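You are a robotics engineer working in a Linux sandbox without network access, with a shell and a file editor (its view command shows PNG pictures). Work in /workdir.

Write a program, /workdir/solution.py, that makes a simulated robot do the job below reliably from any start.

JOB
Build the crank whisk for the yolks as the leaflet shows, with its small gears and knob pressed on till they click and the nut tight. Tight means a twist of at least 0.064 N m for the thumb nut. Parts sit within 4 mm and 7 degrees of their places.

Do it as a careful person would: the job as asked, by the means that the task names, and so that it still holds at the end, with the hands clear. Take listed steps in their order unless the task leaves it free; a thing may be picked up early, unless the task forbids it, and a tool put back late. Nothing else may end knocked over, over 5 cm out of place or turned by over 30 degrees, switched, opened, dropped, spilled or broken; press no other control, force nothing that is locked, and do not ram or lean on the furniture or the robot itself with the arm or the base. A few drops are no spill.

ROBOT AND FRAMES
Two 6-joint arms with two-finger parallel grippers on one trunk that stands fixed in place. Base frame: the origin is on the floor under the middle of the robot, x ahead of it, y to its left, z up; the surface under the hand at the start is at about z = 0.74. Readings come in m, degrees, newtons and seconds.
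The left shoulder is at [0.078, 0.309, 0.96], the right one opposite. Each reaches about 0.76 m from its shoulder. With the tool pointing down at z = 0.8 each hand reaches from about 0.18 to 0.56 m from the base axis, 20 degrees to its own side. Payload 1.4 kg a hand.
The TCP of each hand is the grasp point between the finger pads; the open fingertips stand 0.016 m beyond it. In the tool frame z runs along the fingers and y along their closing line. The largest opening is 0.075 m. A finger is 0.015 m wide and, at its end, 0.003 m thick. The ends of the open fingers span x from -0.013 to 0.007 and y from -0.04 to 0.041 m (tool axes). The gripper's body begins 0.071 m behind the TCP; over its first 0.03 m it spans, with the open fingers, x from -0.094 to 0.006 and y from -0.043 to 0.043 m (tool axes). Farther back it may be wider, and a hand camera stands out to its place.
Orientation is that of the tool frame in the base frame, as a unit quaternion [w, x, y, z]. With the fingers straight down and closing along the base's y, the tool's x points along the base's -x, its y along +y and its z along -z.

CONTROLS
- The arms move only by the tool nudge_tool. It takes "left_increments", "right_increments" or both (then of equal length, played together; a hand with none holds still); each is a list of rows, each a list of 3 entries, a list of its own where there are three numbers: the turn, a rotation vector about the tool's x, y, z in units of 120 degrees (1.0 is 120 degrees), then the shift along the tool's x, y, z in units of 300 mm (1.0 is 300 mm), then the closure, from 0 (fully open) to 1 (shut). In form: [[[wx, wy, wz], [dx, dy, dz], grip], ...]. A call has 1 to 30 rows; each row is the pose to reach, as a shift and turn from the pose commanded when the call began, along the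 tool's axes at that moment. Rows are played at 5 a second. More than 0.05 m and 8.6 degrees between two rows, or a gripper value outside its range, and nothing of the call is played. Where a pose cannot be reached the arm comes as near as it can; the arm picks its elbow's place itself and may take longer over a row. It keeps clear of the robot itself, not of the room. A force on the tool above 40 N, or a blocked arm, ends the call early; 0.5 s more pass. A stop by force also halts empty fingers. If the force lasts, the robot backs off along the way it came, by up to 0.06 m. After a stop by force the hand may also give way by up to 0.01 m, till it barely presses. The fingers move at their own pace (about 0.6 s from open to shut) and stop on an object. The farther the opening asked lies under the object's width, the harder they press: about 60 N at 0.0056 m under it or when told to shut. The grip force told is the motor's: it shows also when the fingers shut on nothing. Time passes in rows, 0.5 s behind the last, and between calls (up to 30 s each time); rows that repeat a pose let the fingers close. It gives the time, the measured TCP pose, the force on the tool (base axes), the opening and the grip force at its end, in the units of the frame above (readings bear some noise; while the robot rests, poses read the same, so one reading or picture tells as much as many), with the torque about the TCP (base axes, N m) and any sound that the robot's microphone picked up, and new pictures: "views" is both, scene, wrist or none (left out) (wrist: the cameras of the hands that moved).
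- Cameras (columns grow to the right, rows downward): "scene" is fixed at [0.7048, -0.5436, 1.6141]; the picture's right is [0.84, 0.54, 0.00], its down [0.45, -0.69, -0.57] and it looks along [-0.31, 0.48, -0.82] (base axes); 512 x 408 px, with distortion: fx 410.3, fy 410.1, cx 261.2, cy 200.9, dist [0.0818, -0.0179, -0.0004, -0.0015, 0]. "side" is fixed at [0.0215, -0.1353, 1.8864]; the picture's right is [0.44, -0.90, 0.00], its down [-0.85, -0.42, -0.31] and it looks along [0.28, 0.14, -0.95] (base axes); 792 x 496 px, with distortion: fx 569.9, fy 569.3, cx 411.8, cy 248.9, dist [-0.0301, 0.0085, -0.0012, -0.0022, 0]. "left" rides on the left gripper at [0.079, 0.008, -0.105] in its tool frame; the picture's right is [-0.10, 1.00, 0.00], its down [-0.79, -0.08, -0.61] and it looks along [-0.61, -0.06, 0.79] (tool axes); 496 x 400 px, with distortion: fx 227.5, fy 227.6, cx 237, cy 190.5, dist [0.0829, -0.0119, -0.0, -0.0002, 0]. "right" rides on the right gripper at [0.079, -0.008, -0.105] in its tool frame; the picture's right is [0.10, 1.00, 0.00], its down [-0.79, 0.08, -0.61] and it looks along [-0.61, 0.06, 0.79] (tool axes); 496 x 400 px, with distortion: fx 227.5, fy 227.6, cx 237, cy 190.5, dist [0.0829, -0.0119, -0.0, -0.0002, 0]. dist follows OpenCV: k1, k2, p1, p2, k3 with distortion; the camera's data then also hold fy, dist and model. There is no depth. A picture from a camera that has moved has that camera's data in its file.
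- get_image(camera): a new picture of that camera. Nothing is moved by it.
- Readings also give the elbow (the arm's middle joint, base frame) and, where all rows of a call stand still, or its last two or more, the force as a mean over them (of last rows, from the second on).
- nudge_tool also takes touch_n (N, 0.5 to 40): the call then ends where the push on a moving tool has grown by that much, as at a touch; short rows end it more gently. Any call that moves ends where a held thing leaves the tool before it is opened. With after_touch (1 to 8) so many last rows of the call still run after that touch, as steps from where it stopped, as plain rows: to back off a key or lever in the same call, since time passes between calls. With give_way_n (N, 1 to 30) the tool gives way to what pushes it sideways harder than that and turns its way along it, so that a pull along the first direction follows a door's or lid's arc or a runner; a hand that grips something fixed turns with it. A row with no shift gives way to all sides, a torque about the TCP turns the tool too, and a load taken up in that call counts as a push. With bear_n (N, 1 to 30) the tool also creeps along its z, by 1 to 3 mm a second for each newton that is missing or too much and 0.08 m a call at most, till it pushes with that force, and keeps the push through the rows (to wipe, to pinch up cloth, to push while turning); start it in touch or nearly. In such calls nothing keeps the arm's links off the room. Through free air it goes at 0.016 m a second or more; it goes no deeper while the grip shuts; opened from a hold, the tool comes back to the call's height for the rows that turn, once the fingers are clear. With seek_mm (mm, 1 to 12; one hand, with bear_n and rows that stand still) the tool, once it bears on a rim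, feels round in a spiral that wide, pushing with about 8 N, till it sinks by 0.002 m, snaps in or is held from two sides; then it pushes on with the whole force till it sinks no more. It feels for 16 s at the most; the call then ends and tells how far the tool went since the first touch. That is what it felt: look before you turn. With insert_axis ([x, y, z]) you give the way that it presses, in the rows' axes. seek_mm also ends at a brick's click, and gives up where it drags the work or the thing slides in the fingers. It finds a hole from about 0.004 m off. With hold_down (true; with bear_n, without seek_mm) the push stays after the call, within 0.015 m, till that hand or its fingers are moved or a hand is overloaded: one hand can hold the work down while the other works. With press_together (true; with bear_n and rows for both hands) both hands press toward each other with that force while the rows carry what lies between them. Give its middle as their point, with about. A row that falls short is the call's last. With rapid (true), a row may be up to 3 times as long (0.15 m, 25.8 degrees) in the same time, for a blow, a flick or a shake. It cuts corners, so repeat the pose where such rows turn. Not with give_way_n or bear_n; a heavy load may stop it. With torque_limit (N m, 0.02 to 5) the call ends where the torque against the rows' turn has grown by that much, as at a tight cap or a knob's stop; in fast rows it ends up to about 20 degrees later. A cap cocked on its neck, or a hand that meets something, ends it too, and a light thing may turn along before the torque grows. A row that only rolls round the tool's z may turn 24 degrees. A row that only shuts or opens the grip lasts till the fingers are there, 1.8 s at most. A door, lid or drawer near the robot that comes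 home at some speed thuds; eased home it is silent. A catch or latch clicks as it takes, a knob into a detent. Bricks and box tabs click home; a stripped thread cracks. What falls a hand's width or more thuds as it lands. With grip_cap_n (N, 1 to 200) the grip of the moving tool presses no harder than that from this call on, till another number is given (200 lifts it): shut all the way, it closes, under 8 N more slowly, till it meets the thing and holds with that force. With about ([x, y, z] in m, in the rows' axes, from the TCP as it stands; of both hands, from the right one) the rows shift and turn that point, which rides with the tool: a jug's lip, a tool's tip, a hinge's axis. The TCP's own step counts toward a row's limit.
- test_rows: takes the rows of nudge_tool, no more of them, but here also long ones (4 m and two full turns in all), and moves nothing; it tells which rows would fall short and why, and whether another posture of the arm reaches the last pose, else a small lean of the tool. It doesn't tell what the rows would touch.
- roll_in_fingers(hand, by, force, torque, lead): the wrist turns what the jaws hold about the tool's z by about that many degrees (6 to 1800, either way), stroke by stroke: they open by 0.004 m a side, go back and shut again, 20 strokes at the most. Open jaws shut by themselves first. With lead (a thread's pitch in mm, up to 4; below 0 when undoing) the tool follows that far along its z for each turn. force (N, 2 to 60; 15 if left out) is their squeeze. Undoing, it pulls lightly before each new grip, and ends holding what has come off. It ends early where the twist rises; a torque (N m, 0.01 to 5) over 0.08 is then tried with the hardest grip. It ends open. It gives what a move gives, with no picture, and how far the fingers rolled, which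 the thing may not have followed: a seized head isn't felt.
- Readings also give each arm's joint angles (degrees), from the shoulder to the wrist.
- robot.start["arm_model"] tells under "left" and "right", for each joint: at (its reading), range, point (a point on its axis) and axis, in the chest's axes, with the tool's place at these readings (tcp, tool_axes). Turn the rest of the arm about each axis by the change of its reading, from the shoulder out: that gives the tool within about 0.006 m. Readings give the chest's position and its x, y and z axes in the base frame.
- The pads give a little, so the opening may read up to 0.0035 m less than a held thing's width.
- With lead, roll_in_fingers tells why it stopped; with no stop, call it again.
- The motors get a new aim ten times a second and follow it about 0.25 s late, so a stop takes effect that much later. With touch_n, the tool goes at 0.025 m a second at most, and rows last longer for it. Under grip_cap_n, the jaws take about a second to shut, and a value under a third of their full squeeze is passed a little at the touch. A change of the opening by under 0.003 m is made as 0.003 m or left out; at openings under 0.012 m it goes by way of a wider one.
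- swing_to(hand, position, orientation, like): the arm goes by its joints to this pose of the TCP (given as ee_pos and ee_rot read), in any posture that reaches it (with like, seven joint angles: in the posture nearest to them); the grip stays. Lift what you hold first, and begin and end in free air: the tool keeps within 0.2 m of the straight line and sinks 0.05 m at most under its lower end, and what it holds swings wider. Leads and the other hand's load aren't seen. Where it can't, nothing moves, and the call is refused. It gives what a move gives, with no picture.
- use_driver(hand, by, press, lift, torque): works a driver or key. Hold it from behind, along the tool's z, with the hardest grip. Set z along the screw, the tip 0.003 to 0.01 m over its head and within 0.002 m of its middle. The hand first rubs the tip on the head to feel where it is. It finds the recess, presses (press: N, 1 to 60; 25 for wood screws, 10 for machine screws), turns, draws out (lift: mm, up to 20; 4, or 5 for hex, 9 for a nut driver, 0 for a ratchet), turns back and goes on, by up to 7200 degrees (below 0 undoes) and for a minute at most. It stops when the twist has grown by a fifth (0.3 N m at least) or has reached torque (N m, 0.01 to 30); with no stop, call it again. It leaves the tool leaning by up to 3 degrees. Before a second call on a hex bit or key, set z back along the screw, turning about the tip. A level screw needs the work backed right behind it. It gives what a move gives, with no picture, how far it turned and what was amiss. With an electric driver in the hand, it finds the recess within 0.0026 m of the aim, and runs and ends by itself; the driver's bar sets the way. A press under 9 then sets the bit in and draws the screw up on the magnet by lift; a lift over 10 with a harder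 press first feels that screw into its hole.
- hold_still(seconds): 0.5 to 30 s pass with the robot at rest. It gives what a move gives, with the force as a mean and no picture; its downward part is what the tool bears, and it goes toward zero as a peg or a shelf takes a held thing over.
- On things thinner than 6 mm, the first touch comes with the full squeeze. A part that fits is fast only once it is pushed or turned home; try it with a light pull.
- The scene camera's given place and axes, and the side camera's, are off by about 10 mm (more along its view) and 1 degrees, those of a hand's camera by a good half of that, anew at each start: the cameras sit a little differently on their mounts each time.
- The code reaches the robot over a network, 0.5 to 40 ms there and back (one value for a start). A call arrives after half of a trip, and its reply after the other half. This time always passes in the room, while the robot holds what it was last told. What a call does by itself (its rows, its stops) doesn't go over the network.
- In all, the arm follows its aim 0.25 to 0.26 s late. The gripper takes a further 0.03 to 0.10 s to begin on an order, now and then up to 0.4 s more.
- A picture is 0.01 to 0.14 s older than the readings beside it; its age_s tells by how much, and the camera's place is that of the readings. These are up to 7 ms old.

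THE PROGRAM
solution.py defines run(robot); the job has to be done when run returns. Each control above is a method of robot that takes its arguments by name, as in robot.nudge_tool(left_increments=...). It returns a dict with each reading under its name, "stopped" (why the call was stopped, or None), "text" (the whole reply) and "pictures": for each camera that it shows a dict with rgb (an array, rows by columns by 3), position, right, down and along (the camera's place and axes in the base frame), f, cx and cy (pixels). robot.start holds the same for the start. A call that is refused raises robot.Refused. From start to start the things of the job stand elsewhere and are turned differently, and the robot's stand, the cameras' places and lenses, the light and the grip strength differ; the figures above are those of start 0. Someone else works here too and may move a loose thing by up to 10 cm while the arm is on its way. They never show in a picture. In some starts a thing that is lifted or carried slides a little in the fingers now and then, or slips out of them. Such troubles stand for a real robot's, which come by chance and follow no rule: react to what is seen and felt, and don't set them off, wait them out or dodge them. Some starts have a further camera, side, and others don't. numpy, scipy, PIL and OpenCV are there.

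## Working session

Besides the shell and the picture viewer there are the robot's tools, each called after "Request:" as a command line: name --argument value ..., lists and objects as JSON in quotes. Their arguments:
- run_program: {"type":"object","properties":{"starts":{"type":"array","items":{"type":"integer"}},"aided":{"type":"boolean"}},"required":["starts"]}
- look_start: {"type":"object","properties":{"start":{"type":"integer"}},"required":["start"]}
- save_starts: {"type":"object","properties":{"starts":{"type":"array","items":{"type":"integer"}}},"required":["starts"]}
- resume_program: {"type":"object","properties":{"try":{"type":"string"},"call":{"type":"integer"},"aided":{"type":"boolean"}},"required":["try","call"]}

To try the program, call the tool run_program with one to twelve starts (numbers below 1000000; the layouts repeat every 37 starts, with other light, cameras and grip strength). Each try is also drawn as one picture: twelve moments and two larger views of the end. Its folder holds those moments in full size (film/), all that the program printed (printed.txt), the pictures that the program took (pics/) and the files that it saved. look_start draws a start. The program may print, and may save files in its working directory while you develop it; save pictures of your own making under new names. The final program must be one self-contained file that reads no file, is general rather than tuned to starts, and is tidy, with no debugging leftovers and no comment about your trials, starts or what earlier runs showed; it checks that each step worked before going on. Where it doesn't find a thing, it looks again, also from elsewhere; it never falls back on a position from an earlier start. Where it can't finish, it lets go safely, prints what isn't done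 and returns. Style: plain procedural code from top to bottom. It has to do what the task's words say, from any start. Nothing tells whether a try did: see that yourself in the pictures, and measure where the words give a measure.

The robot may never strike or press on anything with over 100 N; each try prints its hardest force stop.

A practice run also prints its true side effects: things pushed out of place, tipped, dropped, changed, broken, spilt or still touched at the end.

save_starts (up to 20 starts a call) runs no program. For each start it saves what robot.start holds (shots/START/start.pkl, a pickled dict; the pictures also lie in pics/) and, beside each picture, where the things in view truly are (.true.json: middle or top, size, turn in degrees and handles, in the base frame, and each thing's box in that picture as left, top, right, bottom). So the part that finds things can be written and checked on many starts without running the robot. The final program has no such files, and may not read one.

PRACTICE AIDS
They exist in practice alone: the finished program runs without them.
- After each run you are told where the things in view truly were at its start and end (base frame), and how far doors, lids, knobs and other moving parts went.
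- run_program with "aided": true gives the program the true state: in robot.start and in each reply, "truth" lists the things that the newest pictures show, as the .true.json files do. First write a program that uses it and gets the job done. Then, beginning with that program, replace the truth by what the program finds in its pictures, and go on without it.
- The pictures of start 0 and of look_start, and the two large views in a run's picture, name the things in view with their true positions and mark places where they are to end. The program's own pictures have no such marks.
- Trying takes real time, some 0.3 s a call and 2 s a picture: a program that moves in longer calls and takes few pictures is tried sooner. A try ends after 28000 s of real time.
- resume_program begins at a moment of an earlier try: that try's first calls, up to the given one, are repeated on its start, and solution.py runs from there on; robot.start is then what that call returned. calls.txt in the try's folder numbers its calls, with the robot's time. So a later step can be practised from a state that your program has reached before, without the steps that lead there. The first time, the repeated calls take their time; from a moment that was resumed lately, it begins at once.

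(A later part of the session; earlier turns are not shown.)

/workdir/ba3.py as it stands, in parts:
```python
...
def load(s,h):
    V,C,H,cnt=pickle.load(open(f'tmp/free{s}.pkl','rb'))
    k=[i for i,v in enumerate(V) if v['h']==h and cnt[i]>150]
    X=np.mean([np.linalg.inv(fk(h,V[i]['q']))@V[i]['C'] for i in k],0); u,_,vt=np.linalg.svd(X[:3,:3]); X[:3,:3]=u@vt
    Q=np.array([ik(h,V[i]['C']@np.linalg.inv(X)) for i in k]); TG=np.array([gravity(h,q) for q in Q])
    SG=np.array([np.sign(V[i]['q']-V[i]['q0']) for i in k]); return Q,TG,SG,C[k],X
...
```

Request:
run_program --starts '[35,11,28]' --aided true

```text
start 35: the program ran to its end; ended at 366 s after 199 calls; force stops 0; side effects: none; picture: runs/006_start35/film.png
truly, at the start (base frame, m): beating bowl middle [0.405, 0.069, 0.784], turned -97.0 degrees; wire beater middle [0.381, 0.191, 0.755], turned -89.0 degrees; wire beater middle [0.349, 0.463, 0.765], turned -49.0 degrees; gear lid middle [0.521, 0.391, 0.789], turned 97.0 degrees; drive gear middle [0.284, -0.267, 0.776], turned 135.0 degrees; gear cover middle [0.422, -0.116, 0.767], turned -75.0 degrees; crank arm middle [0.251, -0.022, 0.75], turned -33.0 degrees; small gear middle [0.417, -0.377, 0.748], turned 12.0 degrees; small gear middle [0.283, -0.132, 0.758], turned 83.0 degrees; thumb nut middle [0.533, -0.366, 0.747], turned 29.0 degrees; crank knob middle [0.36, -0.302, 0.762], turned 87.0 degrees; gear board middle [0.418, -0.2, 0.745], turned -90.0 degrees; beater board middle [0.428, 0.37, 0.753], turned -84.0 degrees; whisk leaflet middle [0.725, 0.101, 0.873], turned -91.0 degrees
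truly, at the end (base frame, m): beating bowl middle [0.405, 0.069, 0.784], turned -97.0 degrees; wire beater middle [0.381, 0.191, 0.755], turned -89.0 degrees; wire beater middle [0.349, 0.463, 0.765], turned -49.0 degrees; gear lid middle [0.521, 0.391, 0.789], turned 97.0 degrees; drive gear middle [0.284, -0.267, 0.776], turned 135.0 degrees; gear cover middle [0.422, -0.116, 0.767], turned -75.0 degrees; crank arm middle [0.251, -0.022, 0.75], turned -33.0 degrees; small gear middle [0.417, -0.377, 0.748], turned 12.0 degrees; small gear middle [0.283, -0.132, 0.758], turned 83.0 degrees; thumb nut middle [0.533, -0.366, 0.747], turned 29.0 degrees; crank knob middle [0.36, -0.302, 0.762], turned 87.0 degrees; beater board middle [0.428, 0.37, 0.753], turned -84.0 degrees; gear board middle [0.418, -0.2, 0.745], turned -90.0 degrees

start 11: the program ran to its end; ended at 350 s after 189 calls; force stops 0; side effects: none; picture: runs/006_start11/film.png
truly, at the start (base frame, m): beating bowl middle [0.445, 0.106, 0.784], turned -88.0 degrees; wire beater middle [0.342, 0.281, 0.756], turned 109.0 degrees; wire beater middle [0.409, 0.508, 0.756], turned 26.0 degrees; gear lid middle [0.583, 0.463, 0.789], turned 157.0 degrees; drive gear middle [0.569, -0.284, 0.776], turned -157.0 degrees; gear cover middle [0.59, -0.127, 0.767], turned 90.0 degrees; crank arm middle [0.286, 0.157, 0.75], turned -149.0 degrees; small gear middle [0.301, 0.078, 0.748], turned 119.0 degrees; small gear middle [0.384, -0.224, 0.758], turned -35.0 degrees; thumb nut middle [0.309, -0.179, 0.747], turned 35.0 degrees; crank knob middle [0.446, -0.105, 0.762], turned -175.0 degrees; beater board middle [0.503, 0.377, 0.753], turned -84.0 degrees; gear board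 middle [0.487, -0.149, 0.745], turned -101.0 degrees
truly, at the end (base frame, m): beating bowl middle [0.445, 0.106, 0.784], turned -88.0 degrees; wire beater middle [0.342, 0.281, 0.756], turned 109.0 degrees; wire beater middle [0.409, 0.508, 0.756], turned 26.0 degrees; gear lid middle [0.583, 0.463, 0.789], turned 157.0 degrees; drive gear middle [0.569, -0.284, 0.776], turned -157.0 degrees; gear cover middle [0.59, -0.127, 0.767], turned 90.0 degrees; crank arm middle [0.286, 0.157, 0.75], turned -149.0 degrees; small gear middle [0.301, 0.078, 0.748], turned 119.0 degrees; small gear middle [0.384, -0.224, 0.758], turned -35.0 degrees; thumb nut middle [0.309, -0.179, 0.747], turned 35.0 degrees; crank knob middle [0.446, -0.105, 0.762], turned -175.0 degrees; beater board middle [0.503, 0.377, 0.753], turned -84.0 degrees; gear board middle [0.487, -0.149, 0.745], turned -101.0 degrees

start 28: the program ran to its end; ended at 321 s after 179 calls; force stops 0; side effects: none; picture: runs/006_start28/film.png
truly, at the start (base frame, m): beating bowl middle [0.393, 0.127, 0.784], turned -90.0 degrees; wire beater middle [0.543, 0.336, 0.763], turned 69.0 degrees; wire beater middle [0.523, 0.176, 0.755], turned -33.0 degrees; gear lid middle [0.464, 0.529, 0.789], turned -95.0 degrees; drive gear middle [0.582, -0.288, 0.776], turned 114.0 degrees; gear cover middle [0.5, -0.085, 0.767], turned -110.0 degrees; crank arm middle [0.238, 0.155, 0.75], turned -118.0 degrees; small gear middle [0.482, -0.249, 0.758], turned -130.0 degrees; small gear middle [0.383, -0.336, 0.748], turned -137.0 degrees; thumb nut middle [0.316, -0.346, 0.747], turned 169.0 degrees; crank knob middle [0.278, 0.051, 0.752], turned 173.0 degrees; gear board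 middle [0.426, -0.179, 0.745], turned -83.0 degrees; beater board middle [0.409, 0.45, 0.753], turned -87.0 degrees
truly, at the end (base frame, m): beating bowl middle [0.393, 0.127, 0.784], turned -90.0 degrees; wire beater middle [0.543, 0.336, 0.763], turned 69.0 degrees; wire beater middle [0.523, 0.176, 0.755], turned -33.0 degrees; gear lid middle [0.464, 0.529, 0.789], turned -95.0 degrees; drive gear middle [0.582, -0.288, 0.776], turned 114.0 degrees; gear cover middle [0.5, -0.085, 0.767], turned -110.0 degrees; crank arm middle [0.238, 0.155, 0.75], turned -118.0 degrees; small gear middle [0.482, -0.249, 0.758], turned -130.0 degrees; small gear middle [0.383, -0.336, 0.748], turned -137.0 degrees; thumb nut middle [0.316, -0.346, 0.747], turned 169.0 degrees; crank knob middle [0.278, 0.051, 0.752], turned 173.0 degrees; beater board middle [0.409, 0.45, 0.753], turned -87.0 degrees; gear board middle [0.426, -0.179, 0.745], turned -83.0 degrees
```

```bash
cd /workdir && cut -c1-150 runs/006_start11/out.txt | sed -n '1,3p;12,30p;48,70p'; python3 - <<'E'
import pickle,cv2,numpy as np
V,tr=pickle.load(open('/workdir/runs/006_start11/log.pkl','rb'))
S=[v['rgb'][::2,::2,::-1] for v in V if v['tag']=='survey']
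while len(S)%8: S.append(S[0]*0)
cv2.imwrite('/workdir/tmp/a.png',np.vstack([np.hstack(S[i:i+8]) for i in range(0,len(S),8)]))
S=[v['rgb'][::-1,::-1,::-1] for v in V if v['tag']=='gripper']
cv2.imwrite('/workdir/tmp/b.png',np.vstack([np.hstack(S[i:i+4]) for i in range(0,len(S),4)]))
E
```

```text
dict_keys(['stopped', 'text', 'taken', 'truth', 'pictures']) taken
survey left [ 0.9 -0.2  1. ] [-0.08 -0.11  0.03 -0.2   0.09  0.1 ]
survey left [-1.4  0.6 -1.1] [ 0.04  0.2  -0.2   0.35  0.27 -0.48]
survey left [ 0.3  1.1 -0. ] [ 0.23  0.11 -0.15  0.13 -0.21 -0.28]
skip left 0.3 0.21
survey left [-0.2 -1.2 -0.5] [-0.18  0.21 -0.21  0.09  0.02 -0.29]
survey left [ 0.4  0.9 -0.4] [ 0.16 -0.19  0.39 -0.33 -0.03  0.05]
survey left [-1.2  0.4  0.1] [-0.05  0.1  -0.29  0.58  0.03 -0.14]
survey left [-0.3 -0.8  0.8] [-0.02 -0.22  0.29 -0.27 -0.17  0.12]
survey right [ 1.1 -1.8  4.9] [-0.19 -0.51 -0.04 -0.16  0.03  0.21]
survey right [-0.6  0.8 -1.5] [ 0.06  0.12  0.1   0.03  0.08 -0.11]
survey right [-0.8 -0.4  0.3] [-0.02  0.07 -0.15  0.28 -0.24 -0.26]
skip right 0.3 -0.4
skip right 0.3 -0.25
survey right [-0.2  0.6  0.5] [-0.04 -0.18  0.2  -0.13  0.41  0.49]
survey right [ 0.8 -2.1 -0.2] [-0.21  0.19 -0.27  0.24 -0.24 -0.5 ]
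survey right [-1.4 -0.8 -0.4] [ 0.03 -0.13  0.24  0.14 -0.27  0.22]
survey right [-0.7 -0.1 -0.3] [-0.07 -0.18  0.44 -0.28  0.15 -0.32]
survey right [ 0.5 -0.  -0.2] [ 0.07  0.18 -0.24  0.17 -0.29 -0.19]
survey right [-0.7 -0.6 -0.2] [-0.08 -0.13  0.26 -0.03  0.09 -0.13]
skip right 0.3 -0.1
survey right [-2.   0.1  0.3] [ 0.14 -0.41  0.57 -0.38  0.31  0.17]
16.895216836263007
gripper left [0.8 0.1 1.2] [ 0.51  0.16 -0.21  0.02 -0.9  -0.35]
beating bowl left [-0.4  1.5 -0.2] [ 0.23  0.07 -0.03  0.27 -0.36 -0.59]
beating bowl left [ 1.2 -0.5  2.7] [-0.05 -0.18 -0.35  0.24  0.15  0.34]
beating bowl left [-0.5 -1.1 -0.6] [-0.01 -0.1   0.25 -0.23 -0.41 -0.39]
beating bowl left [-1.7  1.4 -1.7] [-0.01  0.24 -0.11  0.61  0.2  -0.03]
wire beater left [-1.7  0.3 -1. ] [ 0.23  0.08  0.23 -0.02 -0.44 -0.41]
wire beater left [ 0.  -0.3 -0.5] [-0.31  0.34 -0.43  0.51  0.46  0.41]
wire beater left [-1.1 -0.9  0.5] [-0.1  -0.29  0.23  0.02 -0.23  0.14]
wire beater left [1.1 0.8 0. ] [-0.04  0.18 -0.21 -0.    0.27 -0.34]
wire beater left [-0.9  0.5 -0.5] [ 0.07 -0.09  0.28 -0.2   0.04 -0.37]
wire beater left [0.8 0.3 0.3] [-0.03  0.33 -0.63  0.49 -0.03 -0.18]
wire beater left [-1.1  1.   0.2] [ 0.06  0.14 -0.23  0.33  0.35  0.22]
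wire beater left [-0.4 -0.3  1. ] [ 0.03 -0.27  0.18  0.01 -0.17 -0.3 ]
gear lid left [ 0.8 -0.9  0. ] [-0.22  0.44 -0.84  0.6   0.37  0.1 ]
drive gear right [ 1.4  1.  -0.4] [-0.04  0.32 -0.48  0.12  0.43 -0.06]
gear cover right [ 0.2  1.1 -1.2] [ 0.1   0.61 -0.96  0.63  0.05  0.08]
crank arm left [-3.6  2.6  0.2] [ 0.03 -0.44  0.71  0.17 -0.03 -0.3 ]
crank arm left [ 2.2 -1.2  0.3] [-0.31  0.31 -0.62  0.25  0.45  0.29]
crank arm left [-1.7  0.5 -1.9] [ 0.12  0.1   0.35 -0.26 -0.49 -0.17]
crank arm left [1.2 0.3 0.6] [ 0.09 -0.01 -0.16  0.1   0.05 -0.42]
small gear left [ 1.  -0.6  0.9] [ 0.2  -0.01 -0.24  0.13 -0.23  0.3 ]
small gear left [1.1 0.1 0.2] [-0.04  0.24 -0.49  0.44  0.31  0.  ]
```

View /workdir/tmp/a.png

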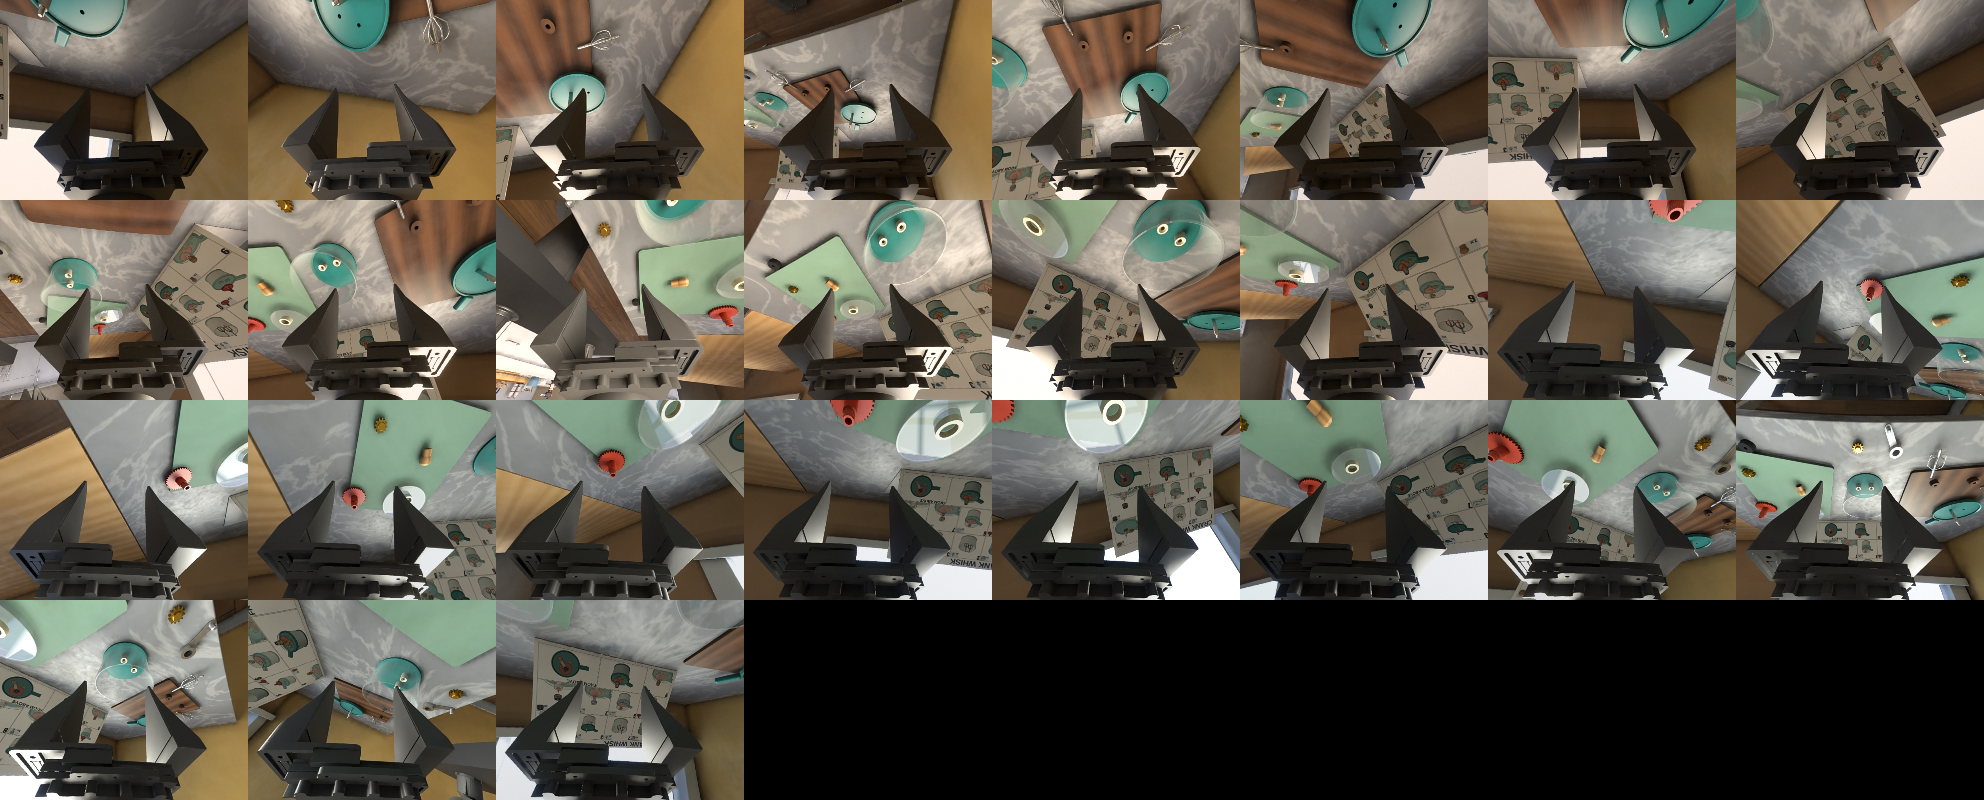

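View /workdir/tmp/b.png

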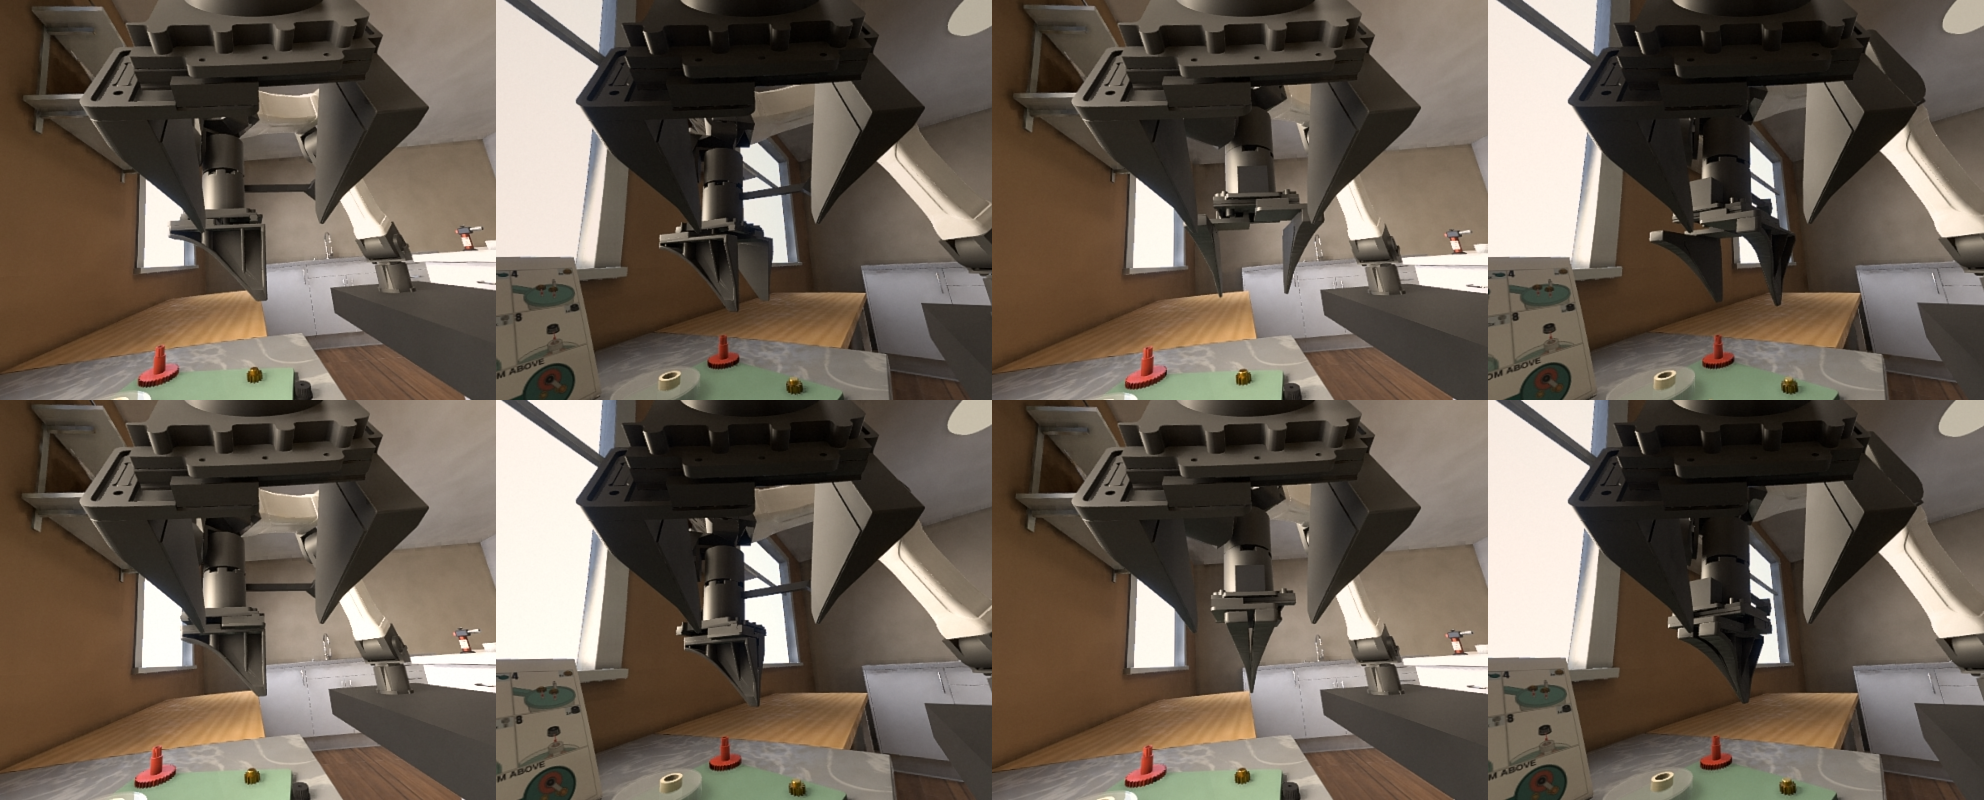

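```bash
cd /workdir && python3 - <<'E'
import pickle,cv2,numpy as np
V,tr=pickle.load(open('/workdir/runs/006_start11/log.pkl','rb'))
G=[v for v in V if v['tag']=='gripper']; O=[v for v in V if v['tag']=='own']
z=lambda im,s: cv2.resize(im[...,::-1],None,fx=s,fy=s,interpolation=cv2.INTER_CUBIC)
gam=lambda im:(255*(im/255.)**.6).astype(np.uint8)
med=np.median([v['rgb'] for v in V if v['hand']=='right' and v['gap']>.07],0).astype(np.uint8)
a=np.hstack([z(gam(G[0]['rgb'][::-1,::-1][130:330,150:330]),4),z(gam(G[2]['rgb'][::-1,::-1][130:330,180:360]),4),z(gam(G[6]['rgb'][::-1,::-1][130:330,200:320]),4)])
b=np.hstack([z(gam(med[140:340,30:430]),3),z(gam(O[2]['rgb'][140:340,120:360]),3)])
cv2.imwrite('tmp/a.png',np.vstack([a,b])); print([v['gap'] for v in O])
E
```

```text
[0.0749, 0.0749, 0.0, 0.0]
```

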